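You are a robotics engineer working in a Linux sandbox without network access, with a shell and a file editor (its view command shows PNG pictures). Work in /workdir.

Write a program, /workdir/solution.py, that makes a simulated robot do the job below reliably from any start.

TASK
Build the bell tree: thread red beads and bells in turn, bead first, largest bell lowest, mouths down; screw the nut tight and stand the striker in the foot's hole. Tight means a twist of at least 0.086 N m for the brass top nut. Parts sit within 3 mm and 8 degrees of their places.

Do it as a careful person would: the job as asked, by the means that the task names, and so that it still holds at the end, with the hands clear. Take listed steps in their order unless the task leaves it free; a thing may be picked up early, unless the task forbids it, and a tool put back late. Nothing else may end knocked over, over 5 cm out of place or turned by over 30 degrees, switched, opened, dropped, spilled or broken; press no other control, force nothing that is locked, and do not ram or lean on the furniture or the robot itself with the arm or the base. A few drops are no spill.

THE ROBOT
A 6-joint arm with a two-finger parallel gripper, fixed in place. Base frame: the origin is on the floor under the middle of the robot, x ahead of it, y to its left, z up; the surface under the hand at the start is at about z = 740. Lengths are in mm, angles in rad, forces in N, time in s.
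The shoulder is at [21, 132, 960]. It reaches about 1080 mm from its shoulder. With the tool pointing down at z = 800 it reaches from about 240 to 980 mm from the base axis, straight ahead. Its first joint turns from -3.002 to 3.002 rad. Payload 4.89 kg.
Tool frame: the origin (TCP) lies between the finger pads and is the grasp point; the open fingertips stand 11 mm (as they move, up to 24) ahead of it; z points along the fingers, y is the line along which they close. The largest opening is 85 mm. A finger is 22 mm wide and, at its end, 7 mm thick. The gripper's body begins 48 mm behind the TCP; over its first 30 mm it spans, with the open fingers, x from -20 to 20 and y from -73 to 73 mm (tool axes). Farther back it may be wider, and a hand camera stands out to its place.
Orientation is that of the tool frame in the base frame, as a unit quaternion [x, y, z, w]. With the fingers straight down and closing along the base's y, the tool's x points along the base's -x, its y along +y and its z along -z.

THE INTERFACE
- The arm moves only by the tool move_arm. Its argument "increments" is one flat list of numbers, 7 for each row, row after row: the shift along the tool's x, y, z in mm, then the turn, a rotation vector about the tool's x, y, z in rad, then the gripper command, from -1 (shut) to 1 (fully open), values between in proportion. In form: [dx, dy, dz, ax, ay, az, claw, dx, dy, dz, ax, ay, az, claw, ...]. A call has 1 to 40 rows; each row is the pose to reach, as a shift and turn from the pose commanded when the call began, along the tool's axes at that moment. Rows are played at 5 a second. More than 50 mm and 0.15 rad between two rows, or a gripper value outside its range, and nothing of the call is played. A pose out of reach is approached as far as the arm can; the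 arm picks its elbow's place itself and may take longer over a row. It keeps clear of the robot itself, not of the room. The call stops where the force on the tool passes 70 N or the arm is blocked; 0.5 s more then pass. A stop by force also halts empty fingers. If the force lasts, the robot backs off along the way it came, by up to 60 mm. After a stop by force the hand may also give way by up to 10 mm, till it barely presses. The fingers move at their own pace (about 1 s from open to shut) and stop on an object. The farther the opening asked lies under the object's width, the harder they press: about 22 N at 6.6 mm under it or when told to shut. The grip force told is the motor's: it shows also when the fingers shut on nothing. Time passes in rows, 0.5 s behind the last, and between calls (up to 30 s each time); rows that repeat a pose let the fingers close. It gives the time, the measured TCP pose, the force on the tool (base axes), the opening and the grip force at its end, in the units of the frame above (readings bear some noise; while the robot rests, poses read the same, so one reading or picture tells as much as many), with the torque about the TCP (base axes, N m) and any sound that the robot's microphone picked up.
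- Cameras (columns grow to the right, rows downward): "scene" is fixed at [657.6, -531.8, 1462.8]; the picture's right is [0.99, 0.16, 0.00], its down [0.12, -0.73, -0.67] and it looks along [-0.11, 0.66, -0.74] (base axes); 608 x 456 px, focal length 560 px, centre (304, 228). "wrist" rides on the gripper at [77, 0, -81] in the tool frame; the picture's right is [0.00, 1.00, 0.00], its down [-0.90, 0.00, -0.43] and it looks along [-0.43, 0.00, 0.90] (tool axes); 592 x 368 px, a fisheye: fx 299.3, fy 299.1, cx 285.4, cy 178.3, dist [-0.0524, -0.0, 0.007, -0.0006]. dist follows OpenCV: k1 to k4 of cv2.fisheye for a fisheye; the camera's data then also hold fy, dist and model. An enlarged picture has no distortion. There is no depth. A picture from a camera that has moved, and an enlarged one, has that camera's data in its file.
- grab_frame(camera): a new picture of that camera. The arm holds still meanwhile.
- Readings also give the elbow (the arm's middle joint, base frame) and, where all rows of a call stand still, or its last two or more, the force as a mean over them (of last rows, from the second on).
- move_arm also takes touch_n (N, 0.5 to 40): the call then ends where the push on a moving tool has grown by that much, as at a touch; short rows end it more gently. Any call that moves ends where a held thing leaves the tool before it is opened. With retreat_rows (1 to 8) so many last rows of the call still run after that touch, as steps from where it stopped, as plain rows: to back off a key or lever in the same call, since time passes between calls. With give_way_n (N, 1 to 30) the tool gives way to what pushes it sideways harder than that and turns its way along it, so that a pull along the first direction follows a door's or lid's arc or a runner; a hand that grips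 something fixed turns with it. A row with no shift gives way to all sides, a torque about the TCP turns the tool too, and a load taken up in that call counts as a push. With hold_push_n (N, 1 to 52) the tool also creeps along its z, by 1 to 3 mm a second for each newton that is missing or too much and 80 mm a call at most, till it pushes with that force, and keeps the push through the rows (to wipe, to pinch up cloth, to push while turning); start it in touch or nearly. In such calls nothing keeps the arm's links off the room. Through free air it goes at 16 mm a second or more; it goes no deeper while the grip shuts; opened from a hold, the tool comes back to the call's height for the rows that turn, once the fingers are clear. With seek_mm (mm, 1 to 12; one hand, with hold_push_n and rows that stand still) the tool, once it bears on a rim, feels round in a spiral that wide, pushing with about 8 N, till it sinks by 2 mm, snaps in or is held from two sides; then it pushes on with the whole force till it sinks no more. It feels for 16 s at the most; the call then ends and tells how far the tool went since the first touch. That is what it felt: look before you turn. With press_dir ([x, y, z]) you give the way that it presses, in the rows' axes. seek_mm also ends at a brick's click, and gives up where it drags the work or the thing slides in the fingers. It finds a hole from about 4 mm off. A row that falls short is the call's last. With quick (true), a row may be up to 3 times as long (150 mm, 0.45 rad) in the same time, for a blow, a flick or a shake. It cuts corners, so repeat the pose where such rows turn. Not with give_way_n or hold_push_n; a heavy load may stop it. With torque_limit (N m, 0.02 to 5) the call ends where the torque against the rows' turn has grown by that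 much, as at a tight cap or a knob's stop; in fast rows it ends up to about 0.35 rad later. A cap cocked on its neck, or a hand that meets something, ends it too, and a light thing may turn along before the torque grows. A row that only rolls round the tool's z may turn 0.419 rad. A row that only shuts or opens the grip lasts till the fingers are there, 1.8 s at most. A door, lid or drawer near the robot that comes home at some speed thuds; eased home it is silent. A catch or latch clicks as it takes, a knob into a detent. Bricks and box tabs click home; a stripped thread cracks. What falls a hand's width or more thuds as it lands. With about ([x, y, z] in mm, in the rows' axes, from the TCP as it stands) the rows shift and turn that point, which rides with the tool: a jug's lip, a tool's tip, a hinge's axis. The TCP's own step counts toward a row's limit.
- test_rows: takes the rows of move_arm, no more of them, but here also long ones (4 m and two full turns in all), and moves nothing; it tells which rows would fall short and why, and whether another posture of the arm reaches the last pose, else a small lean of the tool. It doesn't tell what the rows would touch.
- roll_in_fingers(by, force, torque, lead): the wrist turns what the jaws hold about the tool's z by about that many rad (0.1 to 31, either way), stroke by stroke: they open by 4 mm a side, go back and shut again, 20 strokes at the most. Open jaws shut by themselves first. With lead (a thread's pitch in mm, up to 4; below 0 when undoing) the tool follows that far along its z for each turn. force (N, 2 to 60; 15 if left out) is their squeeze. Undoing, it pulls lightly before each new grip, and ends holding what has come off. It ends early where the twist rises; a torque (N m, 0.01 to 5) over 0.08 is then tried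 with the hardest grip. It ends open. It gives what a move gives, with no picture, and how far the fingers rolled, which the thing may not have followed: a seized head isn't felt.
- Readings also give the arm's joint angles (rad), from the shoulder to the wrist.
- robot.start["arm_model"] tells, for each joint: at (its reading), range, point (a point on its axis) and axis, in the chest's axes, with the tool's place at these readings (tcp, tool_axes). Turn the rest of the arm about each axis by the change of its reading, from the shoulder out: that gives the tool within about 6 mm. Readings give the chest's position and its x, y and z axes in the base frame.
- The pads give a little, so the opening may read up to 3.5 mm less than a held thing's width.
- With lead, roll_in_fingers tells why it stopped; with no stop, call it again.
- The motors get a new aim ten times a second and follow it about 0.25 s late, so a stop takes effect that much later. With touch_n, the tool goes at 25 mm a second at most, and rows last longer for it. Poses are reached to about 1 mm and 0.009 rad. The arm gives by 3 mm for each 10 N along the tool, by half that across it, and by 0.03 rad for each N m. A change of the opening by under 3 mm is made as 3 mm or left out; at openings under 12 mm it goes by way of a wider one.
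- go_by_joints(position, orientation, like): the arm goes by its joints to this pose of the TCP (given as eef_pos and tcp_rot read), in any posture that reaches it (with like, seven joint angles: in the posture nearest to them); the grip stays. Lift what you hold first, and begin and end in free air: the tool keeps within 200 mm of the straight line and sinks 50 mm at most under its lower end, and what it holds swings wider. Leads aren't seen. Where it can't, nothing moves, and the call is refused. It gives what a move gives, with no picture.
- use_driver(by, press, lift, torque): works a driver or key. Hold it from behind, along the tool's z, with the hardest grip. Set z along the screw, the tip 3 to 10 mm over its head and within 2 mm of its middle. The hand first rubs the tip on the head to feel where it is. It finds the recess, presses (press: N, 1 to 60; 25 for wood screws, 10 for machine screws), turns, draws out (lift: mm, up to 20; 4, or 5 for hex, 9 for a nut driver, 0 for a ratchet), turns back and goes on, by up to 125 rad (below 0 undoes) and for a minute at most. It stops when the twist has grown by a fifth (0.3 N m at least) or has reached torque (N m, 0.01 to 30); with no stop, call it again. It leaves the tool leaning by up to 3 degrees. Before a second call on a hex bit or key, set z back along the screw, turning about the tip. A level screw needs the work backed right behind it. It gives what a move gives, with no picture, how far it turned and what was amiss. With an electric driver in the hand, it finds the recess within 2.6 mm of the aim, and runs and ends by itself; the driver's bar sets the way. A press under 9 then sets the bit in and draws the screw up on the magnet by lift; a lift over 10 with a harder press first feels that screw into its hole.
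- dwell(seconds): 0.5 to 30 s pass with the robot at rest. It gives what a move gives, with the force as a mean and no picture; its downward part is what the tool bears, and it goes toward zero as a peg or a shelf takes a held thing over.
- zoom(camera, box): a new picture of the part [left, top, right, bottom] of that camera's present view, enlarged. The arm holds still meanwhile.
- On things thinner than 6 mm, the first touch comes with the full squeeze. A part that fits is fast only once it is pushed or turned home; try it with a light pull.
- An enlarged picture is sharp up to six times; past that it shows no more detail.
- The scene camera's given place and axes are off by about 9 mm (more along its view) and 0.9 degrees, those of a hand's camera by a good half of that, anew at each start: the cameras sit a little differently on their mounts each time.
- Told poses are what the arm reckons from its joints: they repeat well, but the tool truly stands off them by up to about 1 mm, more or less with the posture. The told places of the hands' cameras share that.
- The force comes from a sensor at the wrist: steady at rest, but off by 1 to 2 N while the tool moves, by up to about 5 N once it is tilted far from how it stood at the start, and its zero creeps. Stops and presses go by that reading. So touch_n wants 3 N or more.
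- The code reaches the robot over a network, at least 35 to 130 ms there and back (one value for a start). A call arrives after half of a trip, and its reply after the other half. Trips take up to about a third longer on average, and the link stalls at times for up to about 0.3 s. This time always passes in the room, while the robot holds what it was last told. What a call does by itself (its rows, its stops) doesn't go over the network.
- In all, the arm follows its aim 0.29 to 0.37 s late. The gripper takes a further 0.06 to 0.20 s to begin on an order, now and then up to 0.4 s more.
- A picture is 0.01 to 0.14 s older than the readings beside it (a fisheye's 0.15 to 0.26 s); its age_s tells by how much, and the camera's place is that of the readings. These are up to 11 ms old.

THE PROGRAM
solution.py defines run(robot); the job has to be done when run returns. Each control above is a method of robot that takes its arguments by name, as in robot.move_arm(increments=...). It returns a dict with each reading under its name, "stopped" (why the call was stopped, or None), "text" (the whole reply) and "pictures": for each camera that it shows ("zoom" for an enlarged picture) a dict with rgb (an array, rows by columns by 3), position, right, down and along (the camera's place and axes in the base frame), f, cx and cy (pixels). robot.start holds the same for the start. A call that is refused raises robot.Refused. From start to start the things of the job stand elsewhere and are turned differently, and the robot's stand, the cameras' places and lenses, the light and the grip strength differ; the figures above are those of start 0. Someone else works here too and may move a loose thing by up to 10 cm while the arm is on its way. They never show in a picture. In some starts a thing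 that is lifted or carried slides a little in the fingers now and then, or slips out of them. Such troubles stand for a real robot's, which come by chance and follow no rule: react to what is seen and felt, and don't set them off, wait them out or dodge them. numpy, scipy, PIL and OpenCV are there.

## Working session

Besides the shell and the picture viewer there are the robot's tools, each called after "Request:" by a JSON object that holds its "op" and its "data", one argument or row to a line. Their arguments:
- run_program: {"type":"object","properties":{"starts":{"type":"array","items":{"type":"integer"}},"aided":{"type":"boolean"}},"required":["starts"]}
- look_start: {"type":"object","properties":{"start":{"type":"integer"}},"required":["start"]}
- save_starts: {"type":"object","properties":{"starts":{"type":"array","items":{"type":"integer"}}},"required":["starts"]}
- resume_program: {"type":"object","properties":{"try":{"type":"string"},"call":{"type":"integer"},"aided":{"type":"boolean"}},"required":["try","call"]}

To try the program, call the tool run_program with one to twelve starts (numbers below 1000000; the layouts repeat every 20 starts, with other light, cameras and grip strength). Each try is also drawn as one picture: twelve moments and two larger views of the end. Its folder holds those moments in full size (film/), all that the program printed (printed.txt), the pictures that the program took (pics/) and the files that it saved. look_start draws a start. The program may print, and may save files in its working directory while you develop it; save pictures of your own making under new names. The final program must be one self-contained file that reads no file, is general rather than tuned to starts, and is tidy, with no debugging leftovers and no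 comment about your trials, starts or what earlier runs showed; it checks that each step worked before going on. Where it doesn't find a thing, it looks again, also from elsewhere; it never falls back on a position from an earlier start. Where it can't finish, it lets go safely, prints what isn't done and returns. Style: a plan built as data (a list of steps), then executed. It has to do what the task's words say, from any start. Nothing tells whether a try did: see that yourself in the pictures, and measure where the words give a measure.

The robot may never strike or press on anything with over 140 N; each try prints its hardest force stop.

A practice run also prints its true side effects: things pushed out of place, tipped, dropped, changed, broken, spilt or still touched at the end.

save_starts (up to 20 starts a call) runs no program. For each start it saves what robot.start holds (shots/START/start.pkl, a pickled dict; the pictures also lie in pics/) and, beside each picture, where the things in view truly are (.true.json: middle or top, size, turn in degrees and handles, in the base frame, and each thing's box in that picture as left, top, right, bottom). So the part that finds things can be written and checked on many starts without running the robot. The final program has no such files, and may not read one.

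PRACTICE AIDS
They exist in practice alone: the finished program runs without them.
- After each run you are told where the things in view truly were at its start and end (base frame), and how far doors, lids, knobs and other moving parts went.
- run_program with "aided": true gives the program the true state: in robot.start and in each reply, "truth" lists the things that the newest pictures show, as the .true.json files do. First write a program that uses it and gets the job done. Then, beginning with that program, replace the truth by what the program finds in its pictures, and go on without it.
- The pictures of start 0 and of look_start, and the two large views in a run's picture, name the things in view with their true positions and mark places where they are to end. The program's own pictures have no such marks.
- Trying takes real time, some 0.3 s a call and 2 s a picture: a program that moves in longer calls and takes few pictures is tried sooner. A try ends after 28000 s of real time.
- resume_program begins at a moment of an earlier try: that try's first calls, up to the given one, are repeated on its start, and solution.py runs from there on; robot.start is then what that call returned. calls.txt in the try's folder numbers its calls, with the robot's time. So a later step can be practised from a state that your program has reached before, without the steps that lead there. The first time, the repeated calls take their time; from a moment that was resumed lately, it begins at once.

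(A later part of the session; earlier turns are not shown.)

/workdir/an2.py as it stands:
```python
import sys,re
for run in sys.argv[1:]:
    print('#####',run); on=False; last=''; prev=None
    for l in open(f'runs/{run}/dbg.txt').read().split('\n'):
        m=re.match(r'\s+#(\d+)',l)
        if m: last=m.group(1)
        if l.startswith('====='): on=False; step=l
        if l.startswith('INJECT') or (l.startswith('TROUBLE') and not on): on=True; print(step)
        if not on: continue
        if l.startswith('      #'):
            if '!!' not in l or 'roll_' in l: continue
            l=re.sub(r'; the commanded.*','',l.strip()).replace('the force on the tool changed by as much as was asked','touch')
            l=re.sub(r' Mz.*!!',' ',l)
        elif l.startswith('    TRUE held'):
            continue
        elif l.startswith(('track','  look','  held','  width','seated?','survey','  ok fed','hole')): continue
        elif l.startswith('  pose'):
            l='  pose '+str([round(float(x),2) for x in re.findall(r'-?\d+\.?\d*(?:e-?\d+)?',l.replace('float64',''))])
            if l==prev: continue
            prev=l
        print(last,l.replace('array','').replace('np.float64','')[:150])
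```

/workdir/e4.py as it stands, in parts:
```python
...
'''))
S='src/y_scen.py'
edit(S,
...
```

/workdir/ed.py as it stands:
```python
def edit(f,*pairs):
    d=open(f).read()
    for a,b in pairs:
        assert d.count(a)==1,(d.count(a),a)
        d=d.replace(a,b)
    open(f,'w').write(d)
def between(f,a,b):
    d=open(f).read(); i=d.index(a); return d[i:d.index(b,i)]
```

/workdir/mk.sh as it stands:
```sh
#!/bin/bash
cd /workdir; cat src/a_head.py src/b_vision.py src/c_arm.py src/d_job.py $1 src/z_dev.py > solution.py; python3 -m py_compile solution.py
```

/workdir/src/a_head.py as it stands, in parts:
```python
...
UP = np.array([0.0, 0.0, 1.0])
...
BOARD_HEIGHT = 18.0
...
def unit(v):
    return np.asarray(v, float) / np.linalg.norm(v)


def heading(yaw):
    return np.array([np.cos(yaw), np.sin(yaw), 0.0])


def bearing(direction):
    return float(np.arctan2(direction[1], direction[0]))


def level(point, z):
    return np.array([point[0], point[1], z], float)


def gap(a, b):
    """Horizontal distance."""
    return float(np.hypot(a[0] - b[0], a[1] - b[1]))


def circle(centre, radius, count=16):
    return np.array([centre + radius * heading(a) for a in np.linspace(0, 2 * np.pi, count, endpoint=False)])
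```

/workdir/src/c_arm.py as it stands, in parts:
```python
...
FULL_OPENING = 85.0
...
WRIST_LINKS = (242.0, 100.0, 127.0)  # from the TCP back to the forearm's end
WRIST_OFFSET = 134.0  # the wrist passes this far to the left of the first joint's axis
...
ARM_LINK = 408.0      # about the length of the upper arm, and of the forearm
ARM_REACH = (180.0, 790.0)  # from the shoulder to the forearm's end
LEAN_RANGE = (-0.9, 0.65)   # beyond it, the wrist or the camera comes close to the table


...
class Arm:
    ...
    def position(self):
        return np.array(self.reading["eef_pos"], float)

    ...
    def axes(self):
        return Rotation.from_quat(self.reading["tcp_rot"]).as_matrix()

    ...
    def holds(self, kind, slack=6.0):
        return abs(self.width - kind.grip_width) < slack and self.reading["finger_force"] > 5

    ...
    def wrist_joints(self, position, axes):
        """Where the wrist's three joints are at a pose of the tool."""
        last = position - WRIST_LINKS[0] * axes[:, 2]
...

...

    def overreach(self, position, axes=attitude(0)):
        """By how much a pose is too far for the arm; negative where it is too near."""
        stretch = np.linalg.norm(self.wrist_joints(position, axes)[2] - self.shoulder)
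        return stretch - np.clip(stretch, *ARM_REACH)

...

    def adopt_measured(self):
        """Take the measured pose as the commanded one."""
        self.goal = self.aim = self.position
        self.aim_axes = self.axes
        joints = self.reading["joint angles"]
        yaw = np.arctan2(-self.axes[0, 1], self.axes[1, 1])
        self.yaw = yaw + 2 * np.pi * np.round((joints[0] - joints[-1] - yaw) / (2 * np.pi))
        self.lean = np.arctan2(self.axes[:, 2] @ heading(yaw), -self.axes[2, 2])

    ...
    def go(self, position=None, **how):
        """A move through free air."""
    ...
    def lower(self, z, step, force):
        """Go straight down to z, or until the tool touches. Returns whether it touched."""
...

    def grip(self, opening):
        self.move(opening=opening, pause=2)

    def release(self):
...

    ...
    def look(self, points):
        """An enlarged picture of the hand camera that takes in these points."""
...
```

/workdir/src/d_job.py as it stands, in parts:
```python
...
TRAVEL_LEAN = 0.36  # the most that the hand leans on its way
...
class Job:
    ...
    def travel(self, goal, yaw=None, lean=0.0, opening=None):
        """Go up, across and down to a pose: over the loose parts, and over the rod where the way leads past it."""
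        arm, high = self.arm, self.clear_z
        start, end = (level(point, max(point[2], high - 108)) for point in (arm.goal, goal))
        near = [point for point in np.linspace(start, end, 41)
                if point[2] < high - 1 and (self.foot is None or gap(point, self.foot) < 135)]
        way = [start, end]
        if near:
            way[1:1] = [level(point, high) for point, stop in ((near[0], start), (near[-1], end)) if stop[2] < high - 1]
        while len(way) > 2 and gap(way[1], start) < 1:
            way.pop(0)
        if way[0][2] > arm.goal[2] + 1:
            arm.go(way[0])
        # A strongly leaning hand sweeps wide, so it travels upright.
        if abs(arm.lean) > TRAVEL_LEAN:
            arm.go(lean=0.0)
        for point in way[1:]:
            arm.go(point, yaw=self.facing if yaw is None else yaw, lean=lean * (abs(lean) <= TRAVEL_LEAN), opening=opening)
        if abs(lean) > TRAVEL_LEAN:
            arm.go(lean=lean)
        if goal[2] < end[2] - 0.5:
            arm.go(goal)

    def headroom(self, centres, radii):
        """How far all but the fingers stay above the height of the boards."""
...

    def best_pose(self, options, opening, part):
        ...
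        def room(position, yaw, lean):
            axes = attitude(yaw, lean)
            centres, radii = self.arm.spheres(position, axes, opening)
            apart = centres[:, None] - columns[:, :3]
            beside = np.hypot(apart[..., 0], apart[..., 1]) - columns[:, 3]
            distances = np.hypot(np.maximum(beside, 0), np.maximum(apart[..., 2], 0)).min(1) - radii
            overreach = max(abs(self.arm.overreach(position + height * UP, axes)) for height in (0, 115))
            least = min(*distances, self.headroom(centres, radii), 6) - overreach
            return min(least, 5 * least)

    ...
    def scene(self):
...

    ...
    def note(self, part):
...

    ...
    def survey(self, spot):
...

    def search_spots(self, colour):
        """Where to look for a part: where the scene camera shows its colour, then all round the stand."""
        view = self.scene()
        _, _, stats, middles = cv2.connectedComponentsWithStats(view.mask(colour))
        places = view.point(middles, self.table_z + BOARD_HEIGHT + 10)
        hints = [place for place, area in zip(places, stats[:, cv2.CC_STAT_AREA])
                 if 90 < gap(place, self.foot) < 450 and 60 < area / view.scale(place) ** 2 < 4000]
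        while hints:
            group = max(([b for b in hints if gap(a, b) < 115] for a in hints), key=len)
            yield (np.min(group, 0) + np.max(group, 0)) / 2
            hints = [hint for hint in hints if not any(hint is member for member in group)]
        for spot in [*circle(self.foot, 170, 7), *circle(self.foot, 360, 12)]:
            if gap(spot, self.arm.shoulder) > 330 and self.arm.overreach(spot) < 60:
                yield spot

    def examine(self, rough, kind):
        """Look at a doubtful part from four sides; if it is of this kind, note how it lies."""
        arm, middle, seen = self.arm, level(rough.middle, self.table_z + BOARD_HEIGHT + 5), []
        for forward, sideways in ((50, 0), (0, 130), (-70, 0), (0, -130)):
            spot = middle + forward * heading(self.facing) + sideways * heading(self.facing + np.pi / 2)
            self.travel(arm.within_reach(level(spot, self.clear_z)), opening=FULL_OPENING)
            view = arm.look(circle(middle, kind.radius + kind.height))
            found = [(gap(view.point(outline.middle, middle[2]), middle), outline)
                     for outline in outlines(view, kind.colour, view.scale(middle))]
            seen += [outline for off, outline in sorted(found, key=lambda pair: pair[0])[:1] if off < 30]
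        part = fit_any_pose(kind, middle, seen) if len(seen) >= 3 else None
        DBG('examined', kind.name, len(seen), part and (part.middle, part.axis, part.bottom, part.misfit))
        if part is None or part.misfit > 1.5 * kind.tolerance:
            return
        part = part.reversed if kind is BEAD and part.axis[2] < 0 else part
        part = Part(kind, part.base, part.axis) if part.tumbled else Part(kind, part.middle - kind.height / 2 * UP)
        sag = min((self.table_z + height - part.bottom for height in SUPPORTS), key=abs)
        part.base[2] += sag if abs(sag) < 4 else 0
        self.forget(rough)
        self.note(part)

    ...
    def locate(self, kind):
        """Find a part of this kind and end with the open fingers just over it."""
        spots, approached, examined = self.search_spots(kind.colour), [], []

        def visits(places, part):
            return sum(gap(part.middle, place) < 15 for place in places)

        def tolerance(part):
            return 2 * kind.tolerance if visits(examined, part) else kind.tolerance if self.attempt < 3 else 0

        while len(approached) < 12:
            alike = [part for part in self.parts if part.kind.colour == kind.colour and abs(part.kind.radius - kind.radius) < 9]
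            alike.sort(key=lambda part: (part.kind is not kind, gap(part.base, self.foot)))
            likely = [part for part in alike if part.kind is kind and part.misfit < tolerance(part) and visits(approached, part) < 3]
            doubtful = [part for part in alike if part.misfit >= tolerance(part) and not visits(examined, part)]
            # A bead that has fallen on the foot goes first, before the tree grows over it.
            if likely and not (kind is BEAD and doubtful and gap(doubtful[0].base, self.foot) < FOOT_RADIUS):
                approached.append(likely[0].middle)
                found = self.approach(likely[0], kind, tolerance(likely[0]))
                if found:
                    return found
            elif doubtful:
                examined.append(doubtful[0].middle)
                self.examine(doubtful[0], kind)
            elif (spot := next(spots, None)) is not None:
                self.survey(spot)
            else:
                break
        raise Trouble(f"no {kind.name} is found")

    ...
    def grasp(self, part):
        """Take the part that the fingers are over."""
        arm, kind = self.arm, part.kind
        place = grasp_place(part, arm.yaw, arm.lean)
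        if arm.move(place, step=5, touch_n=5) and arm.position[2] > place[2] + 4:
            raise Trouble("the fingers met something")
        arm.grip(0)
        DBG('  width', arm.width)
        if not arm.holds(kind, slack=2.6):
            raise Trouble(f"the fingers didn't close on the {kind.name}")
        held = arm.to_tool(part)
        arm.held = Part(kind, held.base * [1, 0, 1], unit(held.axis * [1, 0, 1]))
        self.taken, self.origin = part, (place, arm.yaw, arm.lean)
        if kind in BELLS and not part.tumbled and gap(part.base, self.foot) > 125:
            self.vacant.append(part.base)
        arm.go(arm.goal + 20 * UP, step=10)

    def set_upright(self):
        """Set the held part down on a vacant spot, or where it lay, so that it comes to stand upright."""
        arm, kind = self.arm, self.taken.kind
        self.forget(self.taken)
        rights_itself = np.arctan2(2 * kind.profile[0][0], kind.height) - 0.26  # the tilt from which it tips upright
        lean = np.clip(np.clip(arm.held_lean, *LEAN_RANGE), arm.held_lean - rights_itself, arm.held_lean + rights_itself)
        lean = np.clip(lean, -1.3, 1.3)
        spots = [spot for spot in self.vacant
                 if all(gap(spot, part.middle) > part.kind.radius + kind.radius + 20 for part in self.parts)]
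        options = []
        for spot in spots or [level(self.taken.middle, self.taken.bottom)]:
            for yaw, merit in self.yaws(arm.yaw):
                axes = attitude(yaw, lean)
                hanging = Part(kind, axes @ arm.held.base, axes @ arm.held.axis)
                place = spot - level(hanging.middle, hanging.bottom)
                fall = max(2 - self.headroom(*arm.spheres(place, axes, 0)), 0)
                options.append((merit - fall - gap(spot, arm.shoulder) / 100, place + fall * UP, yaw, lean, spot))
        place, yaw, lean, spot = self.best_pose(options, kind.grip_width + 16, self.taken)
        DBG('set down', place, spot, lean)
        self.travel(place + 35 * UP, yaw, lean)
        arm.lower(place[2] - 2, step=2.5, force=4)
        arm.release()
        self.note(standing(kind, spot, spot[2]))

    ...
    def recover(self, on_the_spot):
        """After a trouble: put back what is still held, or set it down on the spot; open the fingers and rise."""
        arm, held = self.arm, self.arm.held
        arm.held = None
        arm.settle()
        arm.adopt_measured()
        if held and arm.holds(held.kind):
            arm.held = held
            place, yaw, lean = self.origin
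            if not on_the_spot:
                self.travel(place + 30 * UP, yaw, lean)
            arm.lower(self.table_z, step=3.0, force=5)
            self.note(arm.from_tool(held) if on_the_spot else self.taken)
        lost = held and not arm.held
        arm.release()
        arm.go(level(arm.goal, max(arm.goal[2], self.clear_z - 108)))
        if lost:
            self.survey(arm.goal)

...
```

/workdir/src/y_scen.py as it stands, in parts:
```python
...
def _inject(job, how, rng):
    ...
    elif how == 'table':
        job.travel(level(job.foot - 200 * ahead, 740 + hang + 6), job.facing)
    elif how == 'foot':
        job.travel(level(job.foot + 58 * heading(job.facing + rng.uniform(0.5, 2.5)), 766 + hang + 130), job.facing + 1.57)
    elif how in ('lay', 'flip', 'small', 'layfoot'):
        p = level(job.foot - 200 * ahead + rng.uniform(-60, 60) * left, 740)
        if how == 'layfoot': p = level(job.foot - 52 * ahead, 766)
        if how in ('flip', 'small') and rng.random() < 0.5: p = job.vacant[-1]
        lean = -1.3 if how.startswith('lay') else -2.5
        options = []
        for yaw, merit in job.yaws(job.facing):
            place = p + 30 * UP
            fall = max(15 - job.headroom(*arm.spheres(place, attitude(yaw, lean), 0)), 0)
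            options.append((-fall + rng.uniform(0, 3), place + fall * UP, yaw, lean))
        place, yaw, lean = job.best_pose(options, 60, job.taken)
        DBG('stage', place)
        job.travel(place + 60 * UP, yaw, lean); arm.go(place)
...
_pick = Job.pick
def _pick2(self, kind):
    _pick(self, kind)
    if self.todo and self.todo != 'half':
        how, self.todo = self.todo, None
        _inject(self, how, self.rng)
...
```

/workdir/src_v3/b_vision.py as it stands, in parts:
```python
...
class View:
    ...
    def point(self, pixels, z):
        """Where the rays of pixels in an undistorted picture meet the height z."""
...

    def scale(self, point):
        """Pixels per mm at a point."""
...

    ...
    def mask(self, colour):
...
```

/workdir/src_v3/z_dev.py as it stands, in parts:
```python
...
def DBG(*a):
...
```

```bash
cd /workdir; cat > e5.py <<'EOF'
from ed import *
A='src/c_arm.py'; J='src/d_job.py'
edit(A,
("ARM_REACH = (180.0, 790.0)  # from the shoulder to the forearm's end\n",
 "ARM_REACH = (180.0, 790.0)  # from the shoulder to the forearm's end\nBASE_BERTH = 250.0    # the TCP keeps this far from the first joint's axis\n"),
(between(A,'    def overreach','    def adopt_measured'),
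'''    def strain(self, position, axes):
        """About how many mm a pose lies outside those that the arm takes with ease."""
        _, middle, end = self.wrist_joints(position, axes)
        stretch = np.linalg.norm(end - self.shoulder)
        sideways = axes[:, 2] @ unit(middle - end)  # far to the right the hand meets the forearm; far to the left the wrist locks
        return max(abs(stretch - np.clip(stretch, *ARM_REACH)), BASE_BERTH - gap(position, self.shoulder),
                   WRIST_LINKS[0] * max(-0.66 - sideways, sideways - 0.9))

    def within_reach(self, position):
        """The nearest place at the same height that the upright hand reaches."""
        height = position[2] + WRIST_LINKS[0] - self.shoulder[2]
        farthest = np.hypot(np.sqrt(ARM_REACH[1] ** 2 - height ** 2) + WRIST_LINKS[1], WRIST_OFFSET)
        radius = np.clip(gap(position, self.shoulder), BASE_BERTH, farthest)
        return level(self.shoulder + radius * heading(bearing(position - self.shoulder)), position[2])

'''))
edit(J,
('''        arm, high = self.arm, self.clear_z
        start, end =''','''        arm, high = self.arm, self.clear_z
        # A strongly leaning hand sweeps wide, so it travels upright.
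        if abs(arm.lean) > TRAVEL_LEAN:
            arm.go(level(arm.goal, max(arm.goal[2], self.table_z + 140)))
            arm.go(lean=0.0)
        start, end ='''),
('''        # A strongly leaning hand sweeps wide, so it travels upright.
        if abs(arm.lean) > TRAVEL_LEAN:
            arm.go(lean=0.0)
        for point''','''        for point'''),
('''            overreach = max(abs(self.arm.overreach(position + height * UP, axes)) for height in (0, 115))
            least = min(*distances, self.headroom(centres, radii), 6) - overreach
''','''            strain = max(self.arm.strain(position + height * UP, axes) for height in (0, 115))
            least = min(*distances, self.headroom(centres, radii), 6) - 2 * strain
'''),
(between(J,'    def search_spots','    def examine'),
'''    def hints(self, view, colour, reach):
        """Spots within reach of the stand where a picture shows a colour, the richest first."""
        _, _, stats, middles = cv2.connectedComponentsWithStats(view.mask(colour))
        places = view.point(middles, self.table_z + BOARD_HEIGHT + 10)
        hints = [place for place, area in zip(places, stats[:, cv2.CC_STAT_AREA])
                 if 90 < gap(place, self.foot) < reach and 60 < area / view.scale(place) ** 2 < 4000]
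        while hints:
            group = max(([b for b in hints if gap(a, b) < 115] for a in hints), key=len)
            yield (np.min(group, 0) + np.max(group, 0)) / 2
            hints = [hint for hint in hints if not any(hint is member for member in group)]

    def search_spots(self, colour):
        """Where to look for a part: by the scene camera's hints, all round the stand, then by hints from high above."""
        yield from self.hints(self.scene(), colour, 450)
        yield from circle(self.foot, 150, 6)
        for spot in circle(level(self.foot, self.table_z), 330, 6):
            self.travel(self.arm.within_reach(spot + 480 * UP - 120 * heading(self.facing)), opening=FULL_OPENING)
            yield from self.hints(self.arm.look(circle(spot, 400)), colour, 750)

'''),
('''        spots, approached, examined = self.search_spots(kind.colour), [], []
''','''        spots, surveyed, approached, examined = self.search_spots(kind.colour), [], [], []
'''),
('''            elif (spot := next(spots, None)) is not None:
                self.survey(spot)
            else:
                break
''','''            elif (spot := next(spots, None)) is None:
                break
            elif gap(spot, self.arm.within_reach(spot)) < 100 and all(gap(spot, other) > 60 for other in surveyed):
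                surveyed.append(spot)
                self.survey(spot)
'''),
('''        arm.grip(0)
        DBG('  width', arm.width)
        if not arm.holds(kind, slack=2.6):
''','''        opening = arm.opening
        arm.grip(0)
        DBG('  width', arm.width)
        if not arm.holds(kind, slack=2.6):
            arm.grip(opening)
'''),
('''        lost = held and not arm.held
        arm.release()
''','''        lost = held and not arm.held
        if arm.held or arm.reading["finger_force"] > 5:
            arm.release()
'''),
("kind.height) - 0.26  #","kind.height) - 0.3  #"),
('''        arm.lower(place[2] - 2, step=2.5, force=4)
        arm.release()
        self.note(''','''        arm.lower(place[2] - BOARD_HEIGHT, step=2.5, force=4)
        arm.release()
        self.note('''),
)
S='src/y_scen.py'
edit(S,
("lean = -1.3 if how.startswith('lay') else -2.5","lean = -1.3 if how.startswith('lay') else -1.45"),
('''    _pick(self, kind)
''','''    global working_leans
    wl = working_leans
    if self.todo in ('flip', 'small'): working_leans = lambda kind: (-0.35, 0.3, 0.35)
    try: _pick(self, kind)
    finally: working_leans = wl
'''))
EOF
python3 e5.py && ./mk.sh src/y_scen.py && grep -n "overreach" src/*.py; sed -n '/    def recover/,/    # -- the steps/p' src/d_job.py
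```

```text
    def recover(self, on_the_spot):
        """After a trouble: put back what is still held, or set it down on the spot; open the fingers and rise."""
        arm, held = self.arm, self.arm.held
        arm.held = None
        arm.settle()
        arm.adopt_measured()
        if held and arm.holds(held.kind):
            arm.held = held
            place, yaw, lean = self.origin
            if not on_the_spot:
                self.travel(place + 30 * UP, yaw, lean)
            arm.lower(self.table_z, step=3.0, force=5)
            self.note(arm.from_tool(held) if on_the_spot else self.taken)
        lost = held and not arm.held
        if arm.held or arm.reading["finger_force"] > 5:
            arm.release()
        arm.go(level(arm.goal, max(arm.goal[2], self.clear_z - 108)))
        if lost:
            self.survey(arm.goal)

    # -- the steps
```

```bash
cd /workdir; python3 - <<'EOF'
from ed import *
edit('src/d_job.py',('''        if arm.held or arm.reading["finger_force"] > 5:''','''        if held or arm.reading["finger_force"] > 5:'''))
EOF
./mk.sh src/y_scen.py
```

```text
(no output)
```

Request:
{"op": "run_program", "data": {
  "starts": [0,3,4,7,18,19],
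  "aided": true
}}

```text
start 0: the program ran to its end; ended at 1318 s after 874 calls; force stops 0; side effects: none; picture: runs/019_start0/film.png
truly, at the start (base frame, mm): bell tree stand middle [744.0, 72.0, 838.0], turned -94.0 degrees; red spacer bead middle [698.0, -75.0, 768.0], turned -90.0 degrees; largest chime bell middle [708.0, 300.0, 768.0], turned -90.0 degrees; red spacer bead middle [698.0, -140.0, 768.0], turned -90.0 degrees; large chime bell middle [796.0, 210.0, 768.0], turned -90.0 degrees; red spacer bead middle [698.0, -205.0, 768.0], turned -90.0 degrees; broad chime bell middle [620.0, 210.0, 768.0], turned -90.0 degrees; red spacer bead middle [633.0, -75.0, 768.0], turned -90.0 degrees; narrow chime bell middle [796.0, 300.0, 768.0], turned -90.0 degrees; red spacer bead middle [633.0, -140.0, 768.0], turned -90.0 degrees; little chime bell middle [620.0, 300.0, 768.0], turned -90.0 degrees; red spacer bead middle [633.0, -205.0, 768.0], turned -90.0 degrees; smallest chime bell middle [708.0, 210.0, 768.0], turned -90.0 degrees; wooden striker middle [766.0, -185.0, 791.0], turned -90.0 degrees; brass top nut middle [766.0, -95.0, 767.0], turned -90.0 degrees; bell board middle [708.0, 255.0, 749.0], turned -90.0 degrees
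truly, at the end (base frame, mm): bell tree stand middle [744.0, 71.0, 838.0], turned -94.0 degrees; largest chime bell middle [744.0, 71.0, 783.0], turned -46.0 degrees; large chime bell middle [744.0, 71.0, 810.0], turned -93.0 degrees; broad chime bell middle [744.0, 71.0, 837.0], turned -96.0 degrees; narrow chime bell middle [744.0, 71.0, 864.0], turned -92.0 degrees; little chime bell middle [744.0, 72.0, 891.0], turned -94.0 degrees; smallest chime bell middle [744.0, 72.0, 917.0], turned -95.0 degrees; wooden striker middle [742.0, 20.0, 794.0], turned -8.0 degrees; brass top nut middle [744.0, 71.0, 936.0], turned -138.0 degrees; bell board middle [708.0, 255.0, 749.0], turned -90.0 degrees; bead board middle [698.0, -140.0, 752.0], turned -90.0 degrees
While trying to thread the bead: injected slip.
While trying to thread the largest bell: injected slip.
While trying to thread the largest bell: the largest bell doesn't stay upright.
While trying to thread the large bell: injected slip.
While trying to screw the nut tight: injected half nut.
While trying to stand the striker in the foot's hole: injected slip.

start 3: the program ran to its end; ended at 811 s after 677 calls; force stops 0; side effects: none; picture: runs/019_start3/film.png
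truly, at the start (base frame, mm): bell tree stand middle [676.0, -2.0, 838.0], turned -90.0 degrees; red spacer bead middle [698.0, -125.0, 768.0], turned -90.0 degrees; largest chime bell middle [735.0, 246.0, 768.0], turned -95.0 degrees; red spacer bead middle [698.0, -190.0, 768.0], turned -90.0 degrees; large chime bell middle [814.0, 148.0, 768.0], turned -95.0 degrees; red spacer bead middle [698.0, -255.0, 768.0], turned -90.0 degrees; broad chime bell middle [639.0, 164.0, 768.0], turned -95.0 degrees; red spacer bead middle [633.0, -125.0, 768.0], turned -90.0 degrees; narrow chime bell middle [823.0, 238.0, 768.0], turned -95.0 degrees; red spacer bead middle [633.0, -190.0, 768.0], turned -90.0 degrees; little chime bell middle [648.0, 254.0, 768.0], turned -95.0 degrees; red spacer bead middle [633.0, -255.0, 768.0], turned -90.0 degrees; smallest chime bell middle [727.0, 156.0, 768.0], turned -95.0 degrees; wooden striker middle [766.0, -235.0, 791.0], turned -90.0 degrees; brass top nut middle [766.0, -145.0, 767.0], turned -90.0 degrees; bell board middle [731.0, 201.0, 749.0], turned -95.0 degrees
truly, at the end (base frame, mm): bell tree stand middle [676.0, -2.0, 838.0], turned -90.0 degrees; largest chime bell middle [677.0, -2.0, 783.0], turned -81.0 degrees; red spacer bead middle [492.0, -59.0, 749.0], turned -142.0 degrees; large chime bell middle [676.0, -2.0, 810.0], turned -102.0 degrees; red spacer bead middle [698.0, -255.0, 768.0], turned -90.0 degrees; broad chime bell middle [639.0, 164.0, 768.0], turned -95.0 degrees; narrow chime bell middle [823.0, 238.0, 768.0], turned -95.0 degrees; red spacer bead middle [633.0, -190.0, 768.0], turned -90.0 degrees; little chime bell middle [648.0, 254.0, 768.0], turned -95.0 degrees; red spacer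 bead middle [633.0, -255.0, 768.0], turned -90.0 degrees; smallest chime bell middle [516.0, -15.0, 750.0], turned 179.0 degrees; wooden striker middle [676.0, -53.0, 794.0], turned 15.0 degrees; brass top nut middle [709.0, -49.0, 775.0], turned -101.0 degrees; bead board middle [698.0, -190.0, 752.0], turned -90.0 degrees; bell board middle [731.0, 201.0, 749.0], turned -95.0 degrees
While trying to thread the bead: the bead slipped out of the fingers.
While trying to thread the largest bell: the largest bell slipped out of the fingers.
While trying to thread the bead: injected slip.
While trying to thread the bead: the fingers met something.
While trying to take the smallest: injected slip.
While trying to take the nut: the nut slipped out of the fingers.
While trying to take the nut: injected slip.
While trying to stand the striker in the foot's hole: injected slip.

start 4: the program ran to its end; ended at 749 s after 614 calls; force stops 1, the hardest at 75 N; side effects: none; picture: runs/019_start4/film.png
truly, at the start (base frame, mm): bell tree stand middle [636.0, 113.0, 838.0], turned -84.0 degrees; red spacer bead middle [603.0, -33.0, 768.0], turned -95.0 degrees; largest chime bell middle [593.0, 349.0, 768.0], turned -94.0 degrees; red spacer bead middle [597.0, -98.0, 768.0], turned -95.0 degrees; large chime bell middle [676.0, 254.0, 768.0], turned -94.0 degrees; red spacer bead middle [592.0, -162.0, 768.0], turned -95.0 degrees; broad chime bell middle [500.0, 264.0, 768.0], turned -94.0 degrees; red spacer bead middle [538.0, -27.0, 768.0], turned -95.0 degrees; narrow chime bell middle [681.0, 343.0, 768.0], turned -94.0 degrees; red spacer bead middle [532.0, -92.0, 768.0], turned -95.0 degrees; little chime bell middle [505.0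, 354.0, 768.0], turned -94.0 degrees; red spacer bead middle [527.0, -157.0, 768.0], turned -95.0 degrees; smallest chime bell middle [588.0, 259.0, 768.0], turned -94.0 degrees; wooden striker middle [661.0, -148.0, 791.0], turned -95.0 degrees; brass top nut middle [669.0, -58.0, 767.0], turned -95.0 degrees; bell board middle [591.0, 304.0, 749.0], turned -94.0 degrees
truly, at the end (base frame, mm): bell tree stand middle [637.0, 112.0, 838.0], turned -83.0 degrees; largest chime bell middle [638.0, 112.0, 783.0], turned 53.0 degrees; red spacer bead middle [597.0, -98.0, 768.0], turned -95.0 degrees; large chime bell middle [636.0, 111.0, 810.0], turned -71.0 degrees; red spacer bead middle [592.0, -162.0, 768.0], turned -95.0 degrees; broad chime bell middle [500.0, 264.0, 768.0], turned -94.0 degrees; narrow chime bell middle [681.0, 343.0, 768.0], turned -94.0 degrees; red spacer bead middle [532.0, -92.0, 768.0], turned -95.0 degrees; little chime bell middle [505.0, 354.0, 768.0], turned -94.0 degrees; red spacer bead middle [527.0, -157.0, 768.0], turned -95.0 degrees; smallest chime bell middle [588.0, 259.0, 768.0], turned -94.0 degrees; wooden striker middle [643.0, 62.0, 794.0], turned -8.0 degrees; brass top nut middle [677.0, 248.0, 767.0], turned -143.0 degrees; bead board middle [597.0, -98.0, 752.0], turned -95.0 degrees; bell board middle [591.0, 304.0, 749.0], turned -94.0 degrees
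While trying to thread the bead: injected slip.
While trying to thread the largest bell: injected slip.
While trying to thread the bead: a move was stopped in row 10: the force on the tool passed its limit at 75 N (the readings are from after the stop); the commanded pose is now the measured one.
While trying to thread the large bell: injected slip.
While trying to take the nut: injected slip.
While trying to stand the striker in the foot's hole: injected slip.

start 7: the program ran to its end; ended at 1201 s after 974 calls; force stops 0; side effects: none; picture: runs/019_start7/film.png
truly, at the start (base frame, mm): bell tree stand middle [615.0, -39.0, 838.0], turned -79.0 degrees; red spacer bead middle [607.0, -183.0, 768.0], turned -95.0 degrees; largest chime bell middle [601.0, 201.0, 768.0], turned -93.0 degrees; red spacer bead middle [601.0, -247.0, 768.0], turned -95.0 degrees; large chime bell middle [684.0, 107.0, 768.0], turned -93.0 degrees; red spacer bead middle [594.0, -312.0, 768.0], turned -95.0 degrees; broad chime bell middle [508.0, 116.0, 768.0], turned -93.0 degrees; red spacer bead middle [542.0, -177.0, 768.0], turned -95.0 degrees; narrow chime bell middle [688.0, 197.0, 768.0], turned -93.0 degrees; red spacer bead middle [536.0, -241.0, 768.0], turned -95.0 degrees; little chime bell middle [513.0, 206.0, 768.0], turned -93.0 degrees; red spacer bead middle [530.0, -306.0, 768.0], turned -95.0 degrees; smallest chime bell middle [596.0, 111.0, 768.0], turned -93.0 degrees; wooden striker middle [664.0, -299.0, 791.0], turned -95.0 degrees; brass top nut middle [673.0, -209.0, 767.0], turned -95.0 degrees; bell board middle [598.0, 156.0, 749.0], turned -93.0 degrees
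truly, at the end (base frame, mm): bell tree stand middle [615.0, -39.0, 838.0], turned -78.0 degrees; largest chime bell middle [615.0, -38.0, 783.0], turned -139.0 degrees; red spacer bead middle [611.0, -97.0, 776.0], turned -107.0 degrees; large chime bell middle [615.0, -39.0, 810.0], turned -94.0 degrees; broad chime bell middle [615.0, -38.0, 837.0], turned -93.0 degrees; narrow chime bell middle [614.0, -38.0, 863.0], turned -93.0 degrees; little chime bell middle [615.0, -38.0, 890.0], turned -92.0 degrees; smallest chime bell middle [615.0, -38.0, 905.0], turned -131.0 degrees; wooden striker middle [664.0, -299.0, 791.0], turned -95.0 degrees; brass top nut middle [673.0, -209.0, 767.0], turned -95.0 degrees
truly, parts that move: large keepsake box lid turns from 0 (shut) to 102 (open) degrees: 102 at the start, 102 to 102 on the way, 102 at the end
While trying to thread the bead: injected slip.
While trying to thread the largest bell: injected slip.
While trying to thread the bead: injected slip.
While trying to thread the bead: no bead is found.
FAILED thread the bead None
While trying to thread the smallest bell: injected slip.
While trying to thread the smallest bell: no smallest bell is found.
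FAILED thread the smallest bell small

start 18: the program ran to its end; ended at 645 s after 539 calls; force stops 0; side effects: none; picture: runs/019_start18/film.png
truly, at the start (base frame, mm): bell tree stand middle [694.0, 20.0, 838.0], turned -83.0 degrees; red spacer bead middle [698.0, -125.0, 768.0], turned -90.0 degrees; largest chime bell middle [708.0, 250.0, 768.0], turned -90.0 degrees; red spacer bead middle [698.0, -190.0, 768.0], turned -90.0 degrees; large chime bell middle [796.0, 160.0, 768.0], turned -90.0 degrees; red spacer bead middle [698.0, -255.0, 768.0], turned -90.0 degrees; broad chime bell middle [620.0, 160.0, 768.0], turned -90.0 degrees; red spacer bead middle [633.0, -125.0, 768.0], turned -90.0 degrees; narrow chime bell middle [796.0, 250.0, 768.0], turned -90.0 degrees; red spacer bead middle [633.0, -190.0, 768.0], turned -90.0 degrees; little chime bell middle [620.0, 250.0, 768.0], turned -90.0 degrees; red spacer bead middle [633.0, -255.0, 768.0], turned -90.0 degrees; smallest chime bell middle [708.0, 160.0, 768.0], turned -90.0 degrees; wooden striker middle [766.0, -235.0, 791.0], turned -90.0 degrees; brass top nut middle [766.0, -145.0, 767.0], turned -90.0 degrees; bell board middle [708.0, 205.0, 749.0], turned -90.0 degrees
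truly, at the end (base frame, mm): bell tree stand middle [694.0, 20.0, 838.0], turned -83.0 degrees; largest chime bell middle [694.0, 19.0, 783.0], turned -91.0 degrees; red spacer bead middle [698.0, -190.0, 768.0], turned -90.0 degrees; large chime bell middle [694.0, 20.0, 797.0], turned -28.0 degrees; red spacer bead middle [698.0, -255.0, 768.0], turned -90.0 degrees; broad chime bell middle [620.0, 160.0, 768.0], turned -90.0 degrees; red spacer bead middle [647.0, -80.0, 750.0], turned 44.0 degrees; narrow chime bell middle [804.0, 252.0, 768.0], turned -88.0 degrees; red spacer bead middle [633.0, -190.0, 768.0], turned -90.0 degrees; little chime bell middle [620.0, 250.0, 768.0], turned -90.0 degrees; red spacer bead middle [633.0, -255.0, 768.0], turned -90.0 degrees; smallest chime bell middle [708.0, 160.0, 768.0], turned -90.0 degrees; wooden striker middle [766.0, -235.0, 791.0], turned -90.0 degrees; brass top nut middle [766.0, -145.0, 767.0], turned -90.0 degrees
While trying to thread the bead: injected slip.
While trying to thread the bead: the fingers met something.
While trying to thread the bead: the fingers met something.
While trying to thread the bead: the fingers met something.
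FAILED thread the bead drop
While trying to thread the large bell: injected slip.
While trying to thread the large bell: no large bell is found.
FAILED thread the large bell flip

start 19: the program ran to its end; ended at 835 s after 743 calls; force stops 0; side effects: none; picture: runs/019_start19/film.png
truly, at the start (base frame, mm): bell tree stand middle [579.0, 62.0, 838.0], turned -81.0 degrees; red spacer bead middle [598.0, -75.0, 768.0], turned -90.0 degrees; largest chime bell middle [608.0, 300.0, 768.0], turned -90.0 degrees; red spacer bead middle [598.0, -140.0, 768.0], turned -90.0 degrees; large chime bell middle [696.0, 210.0, 768.0], turned -90.0 degrees; red spacer bead middle [598.0, -205.0, 768.0], turned -90.0 degrees; broad chime bell middle [520.0, 210.0, 768.0], turned -90.0 degrees; red spacer bead middle [533.0, -75.0, 768.0], turned -90.0 degrees; narrow chime bell middle [696.0, 300.0, 768.0], turned -90.0 degrees; red spacer bead middle [533.0, -140.0, 768.0], turned -90.0 degrees; little chime bell middle [520.0, 300.0, 768.0], turned -90.0 degrees; red spacer bead middle [533.0, -205.0, 768.0], turned -90.0 degrees; smallest chime bell middle [608.0, 210.0, 768.0], turned -90.0 degrees; wooden striker middle [666.0, -185.0, 791.0], turned -90.0 degrees; brass top nut middle [666.0, -95.0, 767.0], turned -90.0 degrees; bell board middle [608.0, 255.0, 749.0], turned -90.0 degrees
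truly, at the end (base frame, mm): bell tree stand middle [579.0, 62.0, 838.0], turned -81.0 degrees; largest chime bell middle [579.0, 62.0, 783.0], turned 54.0 degrees; red spacer bead middle [598.0, -140.0, 768.0], turned -90.0 degrees; large chime bell middle [579.0, 63.0, 810.0], turned -94.0 degrees; red spacer bead middle [598.0, -205.0, 768.0], turned -90.0 degrees; broad chime bell middle [520.0, 210.0, 768.0], turned -90.0 degrees; narrow chime bell middle [696.0, 300.0, 768.0], turned -90.0 degrees; red spacer bead middle [533.0, -140.0, 768.0], turned -90.0 degrees; little chime bell middle [520.0, 300.0, 768.0], turned -90.0 degrees; red spacer bead middle [533.0, -205.0, 768.0], turned -90.0 degrees; smallest chime bell middle [371.0, -27.0, 750.0], turned 147.0 degrees; wooden striker middle [283.0, 202.0, 747.0], turned -58.0 degrees; brass top nut middle [608.0, 210.0, 767.0], turned -107.0 degrees; bell board middle [608.0, 255.0, 749.0], turned -90.0 degrees; bead board middle [598.0, -140.0, 752.0], turned -90.0 degrees
truly, parts that move: large keepsake box lid turns from 0 (shut) to 102 (open) degrees: 102 at the start, 102 to 102 on the way, 102 at the end
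While trying to thread the bead: injected slip.
While trying to thread the largest bell: injected slip.
While trying to thread the bead: injected slip.
While trying to take the smallest: injected slip.
While trying to take the nut: injected slip.
While trying to take the nut: the fingers met something.
While trying to take the nut: a pose was out of reach.
While trying to stand the striker in the foot's hole: injected slip.
While trying to stand the striker in the foot's hole: there is no room for the hand at the striker.
While trying to stand the striker in the foot's hole: there is no room for the hand at the striker.
While trying to stand the striker in the foot's hole: there is no room for the hand at the striker.
FAILED stand the striker in the foot's hole lay
```

```bash
cd /workdir; python3 an2.py 019_start0 | sed -n '/largest bell$/,/===== thread the large bell/p' | cut -c1-135 | head -70
```

```text
===== thread the largest bell
178 INJECT flip largest bell
178   pose [-1.0, -1.45, 2.09]
178 stage [708.5  299.37 808.82]
183     TRUE new large chime bell [805. 208. 768.] tilt 0
184     TRUE new largest chime bell [720. 279. 768.] tilt 180
184     TRUE new large chime bell [814. 206. 768.] tilt 0
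186 TROUBLE injected slip
209 examined largest bell 4 (([721.4 , 278.72, 768.41]), ([ 0.02,  0.01, -1.  ]), (758.246275401759), 0.1922973385924095)
209   pose [-1.9, -1.05, 6.0]
223 setting upright 2.11
223   pose [-0.4, 1.17, 2.0]
223 set down [690.11 305.2  826.99] [708.5  299.37 757.98] 1.17
230     TRUE new largest chime bell [749. 279. 768.] tilt 180
230   pose [0.0, 0.0, 6.0]
235 not there largest bell 115
250 examined largest bell 4 (([750.67, 278.95, 768.74]), ([ 0.02,  0.02, -1.  ]), (758.5848961609496), 0.1530390258417258)
250   pose [-2.1, -1.05, 6.0]
264 setting upright 2.11
264   pose [-0.4, 1.17, 2.0]
264 set down [690.41 305.11 827.48] [708.5  299.37 757.98] 1.17
271     TRUE new largest chime bell [755. 278. 768.] tilt 179
271     TRUE new narrow chime bell [802. 302. 768.] tilt 0
271   pose [0.0, 0.0, 6.0]
276 not there largest bell 115
291 examined largest bell 4 (([756.56, 277.29, 768.16]), ([ 0.01,  0.02, -1.  ]), (758.0416175687), 0.19277012261032425)
291   pose [-2.1, -1.05, 6.0]
305 setting upright 2.11
305   pose [-0.4, 1.16, 2.0]
305 set down [690.41 305.1  826.68] [708.5  299.37 757.98] 1.16
312   pose [0.0, 0.0, 6.0]
317 not there largest bell 115
332 examined largest bell 4 (([750.29, 277.19, 768.68]), ([ 0.02,  0.02, -1.  ]), (758.5237978359376), 0.19224029858193414)
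332   pose [-2.1, -1.05, 6.0]
346 setting upright 2.12
346   pose [-0.4, 1.17, 2.0]
346 set down [691.01 304.92 827.68] [708.5  299.37 757.98] 1.17
353     TRUE new largest chime bell [683. 315. 768.] tilt 0
353 TROUBLE the largest bell doesn't stay upright
363   pose [0.8, 0.0, 6.0]
367 not there largest bell 115
393 #393 move_ 523.6 [744.1, 71.4, 893.1] F [0.0, 0.2, 0.0]  heard: thud
393     TRUE new largest chime bell [744.  71. 783.] tilt 0
397   ok seated largest bell ((1.6910843523460244), 0.8604691893580199)
===== thread the large bell
```

```bash
cd /workdir; python3 an2.py 019_start18 019_start7 | cut -c1-135 | grep -v "^[0-9]*   pose \[0.0, 0.0, 6.0\]" | head -120
```

```text
##### 019_start18
===== thread the bead
117 INJECT drop bead
122 #122 move_ 150.4 [668.8, -37.9, 954.2] F [-0.2, 0.1, 0.5]  heard: thud
122     TRUE new red spacer bead [647. -80. 750.] tilt 180
122 TROUBLE injected slip
141 not it bead [647.34 -79.72 738.78] 0.49
154 examined bead 4 (([647.45, -79.4 , 748.59]), ([ 0.09,  0.04, -1.  ]), (738.0117751336494), 0.4592776186843448)
165 #165 move_ 192.2 [647.4, -79.4, 780.0] F [-0.1, 0.6, 1.8]  stopped in row 4: touch
165 TROUBLE the fingers met something
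185 examined bead 4 (([647.46, -79.38, 748.07]), ([-0.1 , -0.04,  0.99]), (737.425315328726), 0.4302400719122125)
185   pose [0.8, 0.0, 6.0]
196 #196 move_ 222.1 [648.8, -78.4, 781.0] F [-0.5, 0.2, 1.5]  stopped in row 4: touch
196 TROUBLE the fingers met something
216 examined bead 4 (([647.48, -79.28, 748.15]), ([ 0.1 ,  0.04, -0.99]), (737.4933197962437), 0.4203306674091114)
216   pose [-0.8, 0.0, 6.0]
227 #227 move_ 253.0 [647.3, -80.4, 780.8] F [-0.2, -0.5, 1.5]  stopped in row 4: touch
227 TROUBLE the fingers met something
231 FAILED
===== thread the large bell
245 INJECT flip large bell
245   pose [-1.4, -1.45, 6.0]
245 stage [795.02 160.86 807.62]
251     TRUE new large chime bell [796. 148. 769.] tilt 166
253 TROUBLE injected slip
289 examined large bell 4 (([798.32, 147.41, 766.99]), ([ 0.02, -0.01, -1.  ]), (756.8456551756934), 0.18413843783659914)
289   pose [-1.2, -1.2, 6.0]
303 setting upright 1.92
303   pose [-1.9, 1.0, 2.0]
303 set down [712.6  268.48 808.35] [707.05 250.59 756.78] 1.0
310     TRUE new large chime bell [689. 197. 768.] tilt 180
315 not there large bell 115
346 examined large bell 4 (([688.77, 197.47, 766.94]), ([ 0.02, -0.  , -1.  ]), (756.7967780785169), 0.1890726678575884)
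346   pose [-0.8, -1.2, 6.0]
351   pose [-0.6, -1.2, 6.0]
360 setting upright 1.92
360   pose [-0.4, 1.01, 2.0]
360 set down [690.05 257.21 808.7 ] [707.05 250.59 756.78] 1.01
367     TRUE new large chime bell [749. 235. 768.] tilt 178
367     TRUE new narrow chime bell [804. 252. 768.] tilt 0
372 not there large bell 115
387 examined large bell 4 (([748.79, 236.16, 767.37]), ([ 0.03, -0.  , -1.  ]), (757.1661921401234), 0.14014883375451573)
387   pose [-0.7, -0.9, 1.68]
392   pose [1.1, 0.6, 6.0]
405 setting upright -2.55
405   pose [-1.3, -1.3, 6.0]
405 set down [801.55 139.71 786.05] [795.02 160.86 756.78] -1.3
411 #411 move_ 496.7 [801.8, 139.2, 784.7] F [2.2, 2.9, 0.8]  stopped in row 18: touch
412     TRUE new large chime bell [802. 141. 768.] tilt 0
417 not there large bell 115
424     TRUE new large chime bell [790. 176. 768.] tilt 0
425     TRUE new large chime bell [784. 195. 768.] tilt 0
426 not there large bell 50
430   pose [0.4, 0.0, 6.0]
453 #453 move_ 547.7 [694.0, 20.8, 892.2] F [0.2, -0.2, 0.8]  heard: thud
453     TRUE new large chime bell [694.  20. 797.] tilt 0
457 CHECK FAILED
460   pose [0.8, 0.0, 6.0]
464 not there large bell 115
507     TRUE new folded teal t-shirt [ 879. -609.  754.] tilt 0
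531 examined large bell 2 None
537 TROUBLE no large bell is found
539 FAILED
539 
##### 019_start7
===== thread the bead
58 INJECT drop bead
63 #63 move_ 73.8 [611.4, -90.7, 954.9] F [-0.4, 0.1, 0.6]  heard: thud
63     TRUE new red spacer bead [527. -83. 749.] tilt 90
63 TROUBLE injected slip
64     TRUE new red spacer bead [525. -80. 749.] tilt 90
66     TRUE new red spacer bead [522. -75. 749.] tilt 90
99     TRUE new red spacer bead [615. -39. 776.] tilt 0
103   ok seated bead ((0.4223961041017219), 0.31164219795776155)
===== thread the largest bell
119 INJECT flip largest bell
119   pose [1.0, -1.45, 6.0]
119 stage [600.25 202.02 808.32]
125     TRUE new largest chime bell [619. 216. 768.] tilt 180
127 TROUBLE injected slip
150 examined largest bell 4 (([618.6 , 216.64, 768.52]), ([ 0., -0., -1.]), (758.5002423068526), 0.1944075625922703)
150   pose [-0.1, -1.2, 6.0]
164 setting upright 1.94
164   pose [-0.3, 1.0, 2.0]
164 set down [583.31 208.4  808.  ] [600.25 202.02 757.48] 1.0
171     TRUE new largest chime bell [577. 209. 768.] tilt 0
176 not there largest bell 115
202 #202 move_ 245.2 [614.6, -38.5, 892.6] F [-0.7, -0.3, 0.2]  heard: thud
202     TRUE new largest chime bell [615. -38. 783.] tilt 0
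206   ok seated largest bell ((0.8999160605278576), 0.6960326261289914)
===== thread the bead
222 INJECT drop bead
227 #227 move_ 270.7 [611.0, -96.3, 954.0] F [-0.3, -0.1, -0.5]  heard: thud
227     TRUE new red spacer bead [611. -97. 776.] tilt 0
227 TROUBLE injected slip
239   pose [1.6, 0.3, -5.83]
243   pose [-0.4, -0.3, -21.07]
249 not there bead 50
253   pose [1.6, 0.3, -4.78]
257   pose [-0.4, -0.3, -21.07]
263 not there bead 50
267   pose [1.6, 0.3, -5.08]
271   pose [-0.4, -0.3, -21.07]
277 not there bead 50
293 examined bead 4 (([521.78, -74.56, 749.18]), ([-0.82, -0.58,  0.02]), (740.1094049995705), 0.280636191369414)
293   pose [-2.47, -0.9, 6.0]
307 setting upright 0.65
307   pose [-2.1, 0.65, 6.0]
307 set down [586.07 223.34 785.57] [577.19 210.06 757.48] 0.65
315 #315 move_ 388.8 [586.7, 223.1, 786.5] F [2.0, 0.4, 3.3]  stopped in row 17: touch
316     TRUE new red spacer bead [578. 210. 768.] tilt 0
316   pose [1.6, 0.3, -10.9]
323   pose [-0.4, -0.3, -21.07]
329 not there bead 50
333   pose [1.6, 0.3, -4.46]
337   pose [0.4, 0.3, -21.07]
343 not there bead 50
347   pose [1.6, 0.3, -4.33]
351   pose [-0.4, -0.3, -21.07]
357 not there bead 50
```

```bash
cd /workdir; for s in 3 7 19; do python3 an2.py 019_start$s | awk '/INJECT small/{f=1} f&&/=====/{exit} f' | cut -c1-125 | grep -v "^[0-9]*   pose \[0.0, 0.0, 6.0\]\|not there" | head -24; echo; done; python3 an2.py 019_start4 | awk '/INJECT layfoot/{f=1} f&&/=====/{exit} f' | cut -c1-150 | head -30;  python3 an2.py 019_start19 | awk '/INJECT drop nut/{f=1} f' | cut -c1-150 | head -50
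```

```text
360 INJECT small smallest bell
360   pose [-1.2, -1.45, 6.0]
360 stage [726.95 156.86 808.62]
366     TRUE new smallest chime bell [724. 161. 768.] tilt 180
368 TROUBLE injected slip
388 examined smallest bell 4 (([725.17, 162.18, 768.28]), ([ 0.02, -0.01, -1.  ]), (758.1597401712856), 0.19023055933904812)
388   pose [-0.8, -1.2, 6.0]
402 setting upright 1.93
402   pose [0.3, 1.2, 2.0]
402 set down [706.73 150.77 830.51] [726.95 156.86 757.78] 1.2
409     TRUE new smallest chime bell [766. 156. 770.] tilt 128
429 examined smallest bell 4 (([765.75, 155.47, 769.34]), ([-0.78,  0.15, -0.61]), (757.7147792616125), 0.24269279484515335)
429   pose [-0.18, 0.6, 5.78]
443 setting upright -1.63
443   pose [-0.3, -0.91, 6.0]
443 set down [521.06 -20.06 760.41] [503.26 -14.41 739.78] -0.91
451 #451 move_ 550.7 [520.9, -19.7, 763.1] F [2.0, -1.6, 0.2]  stopped in row 16: touch
452     TRUE new smallest chime bell [516. -15. 750.] tilt 0
457   pose [0.1, 0.0, 6.0]
479 #479 move_ 584.0 [516.8, -14.6, 770.4] F [-0.2, -0.5, -0.5]  stopped in row 11: touch

824 INJECT small smallest bell
824   pose [-0.9, -1.45, 6.0]
824 stage [417.26  19.8  808.32]
830     TRUE new smallest chime bell [442. -17. 750.] tilt 0
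832 TROUBLE injected slip
862 examined smallest bell 4 (([441.8 , -16.47, 749.51]), ([-0.  , -0.03,  1.  ]), (738.9710055865548), 0.14372165597952083)
885     TRUE new smallest chime bell [615. -38. 905.] tilt 1
889 CHECK FAILED
892   pose [0.8, 0.0, 6.0]
911 examined smallest bell 1 None
914     TRUE new folded teal t-shirt [ 779. -659.  754.] tilt 0
923 examined smallest bell 1 None
935 examined smallest bell 2 None
972 TROUBLE no smallest bell is found
974 FAILED
974 

289 INJECT small smallest bell
289   pose [-2.0, -1.45, 6.0]
289 stage [383.63   8.22 808.92]
297     TRUE new smallest chime bell [371. -27. 750.] tilt 0
299 TROUBLE injected slip
326 examined smallest bell 4 (([371.78, -27.83, 749.42]), ([ 0.01, -0.04,  1.  ]), (738.8063174311806), 0.10189531781475276)
351 #351 move_ 409.1 [371.9, -27.6, 768.6] F [-0.9, 0.6, 2.2]  stopped in row 11: touch

204 INJECT layfoot bead
204   pose [0.5, -1.3, -27.54]
204 stage [584.4 102.5 796. ]
209 #209 move_ 248.8 [586.6, 100.3, 900.0] F [-5.0, -4.1, 2.9]  stopped in row 10: the force on the tool passed its limit at 75 N (the readings are fr
209     TRUE new bell tree stand [641. 115. 842.] tilt 3
209     TRUE new red spacer bead [639. 113. 780.] tilt 177
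209     TRUE new largest chime bell [639. 113. 787.] tilt 3
209 TROUBLE a move was stopped in row 10: the force on the tool passed its limit at 75 N (the readings are from after the stop); the commanded pose is
219 #219 move_ 261.3 [538.5, -27.8, 783.4] F [-0.1, 0.7, 0.9]  stopped in row 12: touch
225   pose [0.0, 0.0, 6.0]
249     TRUE new red spacer bead [637. 112. 803.] tilt 0
253   ok seated bead ((-0.7862574083743539), 0.2988441782254777)
367 INJECT drop nut
372 #372 move_ 433.1 [605.0, 14.5, 955.6] F [0.2, -0.4, 0.0]  heard: thud
372     TRUE new brass top nut [604.  14. 775.] tilt 0
372 TROUBLE injected slip
393 examined nut 4 (([589.35,  13.03, 767.79]), ([-0.43, -0.03,  0.9 ]), (755.5536589188517), 1.1936715005165872)
393   pose [-0.6, -0.3, -20.63]
404 #404 move_ 462.5 [598.2, 7.6, 791.1] F [-0.4, -0.3, -0.2]  stopped in row 2: touch
404 TROUBLE the fingers met something
421 examined nut 4 (([589.33,  13.  , 767.52]), ([-0.41, -0.09,  0.91]), (755.3459391497638), 1.2311218935838208)
421   pose [1.1, 0.0, -30.0]
425   pose [2.1, 0.15, -30.0]
431 not there nut 50
435   pose [1.1, 0.0, -30.0]
439   pose [1.6, 0.0, -30.0]
445 not there nut 50
449   pose [-0.8, 0.0, -30.0]
453   pose [1.0, 0.0, -30.0]
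459 not there nut 50
475 examined nut 0 None
521     TRUE new folded teal t-shirt [ 780. -558.  754.] tilt 0
533 examined nut 1 None
533   pose [0.2, 0.15, 6.0]
536 not there nut 115
551 examined nut 2 None
551   pose [-0.1, 0.0, 5.48]
554   pose [0.6, 0.0, 6.0]
556 TROUBLE a pose was out of reach
575 examined nut 4 (([589.43,  12.94, 766.79]), ([-0.43, -0.08,  0.9 ]), (754.4870004184428), 1.149274309904959)
587 examined nut 4 (([604.28,  14.84, 775.22]), ([0.05, 0.02, 1.  ]), (765.6618064900655), 0.10926409840418223)
587   pose [-0.4, -0.15, 2.27]
591   pose [-0.3, -0.15, 0.34]
600 setting upright -0.14
600   pose [-0.3, -0.14, 6.0]
600 set down [611.57 209.21 785.5 ] [608.11 209.87 758.08] -0.14
605 #605 move_ 689.1 [612.7, 208.9, 785.7] F [-0.8, -0.8, -0.1]  stopped in row 17: touch
606     TRUE new brass top nut [608. 210. 767.] tilt 0
619 examined nut 4 (([608.69, 209.99, 767.65]), ([-0., -0.,  1.]), (758.6079087875212), 0.08523863784222328)
619   pose [-0.8, 0.0, 6.0]
645 #645 move_ 735.7 [609.1, 209.3, 784.4] F [-0.4, 0.2, -0.3]  stopped in row 12: touch
===== stand the striker in the foot's hole
664 INJECT lay striker
664   pose [-1.7, -1.3, 6.0]
664 stage [374.3   92.45 785.66]
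672     TRUE new wooden striker [306. 177. 747.] tilt 86
673     TRUE new wooden striker [283. 202. 747.] tilt 86
674 TROUBLE injected slip
686 striker None
689   pose [0.0, 0.3, 6.0]
693 not there striker 115
708 examined striker 4 (([284.12, 201.78, 745.78]), ([-0.84, -0.53,  0.11]), (736.9424509912445), 0.32132399703282827)
```

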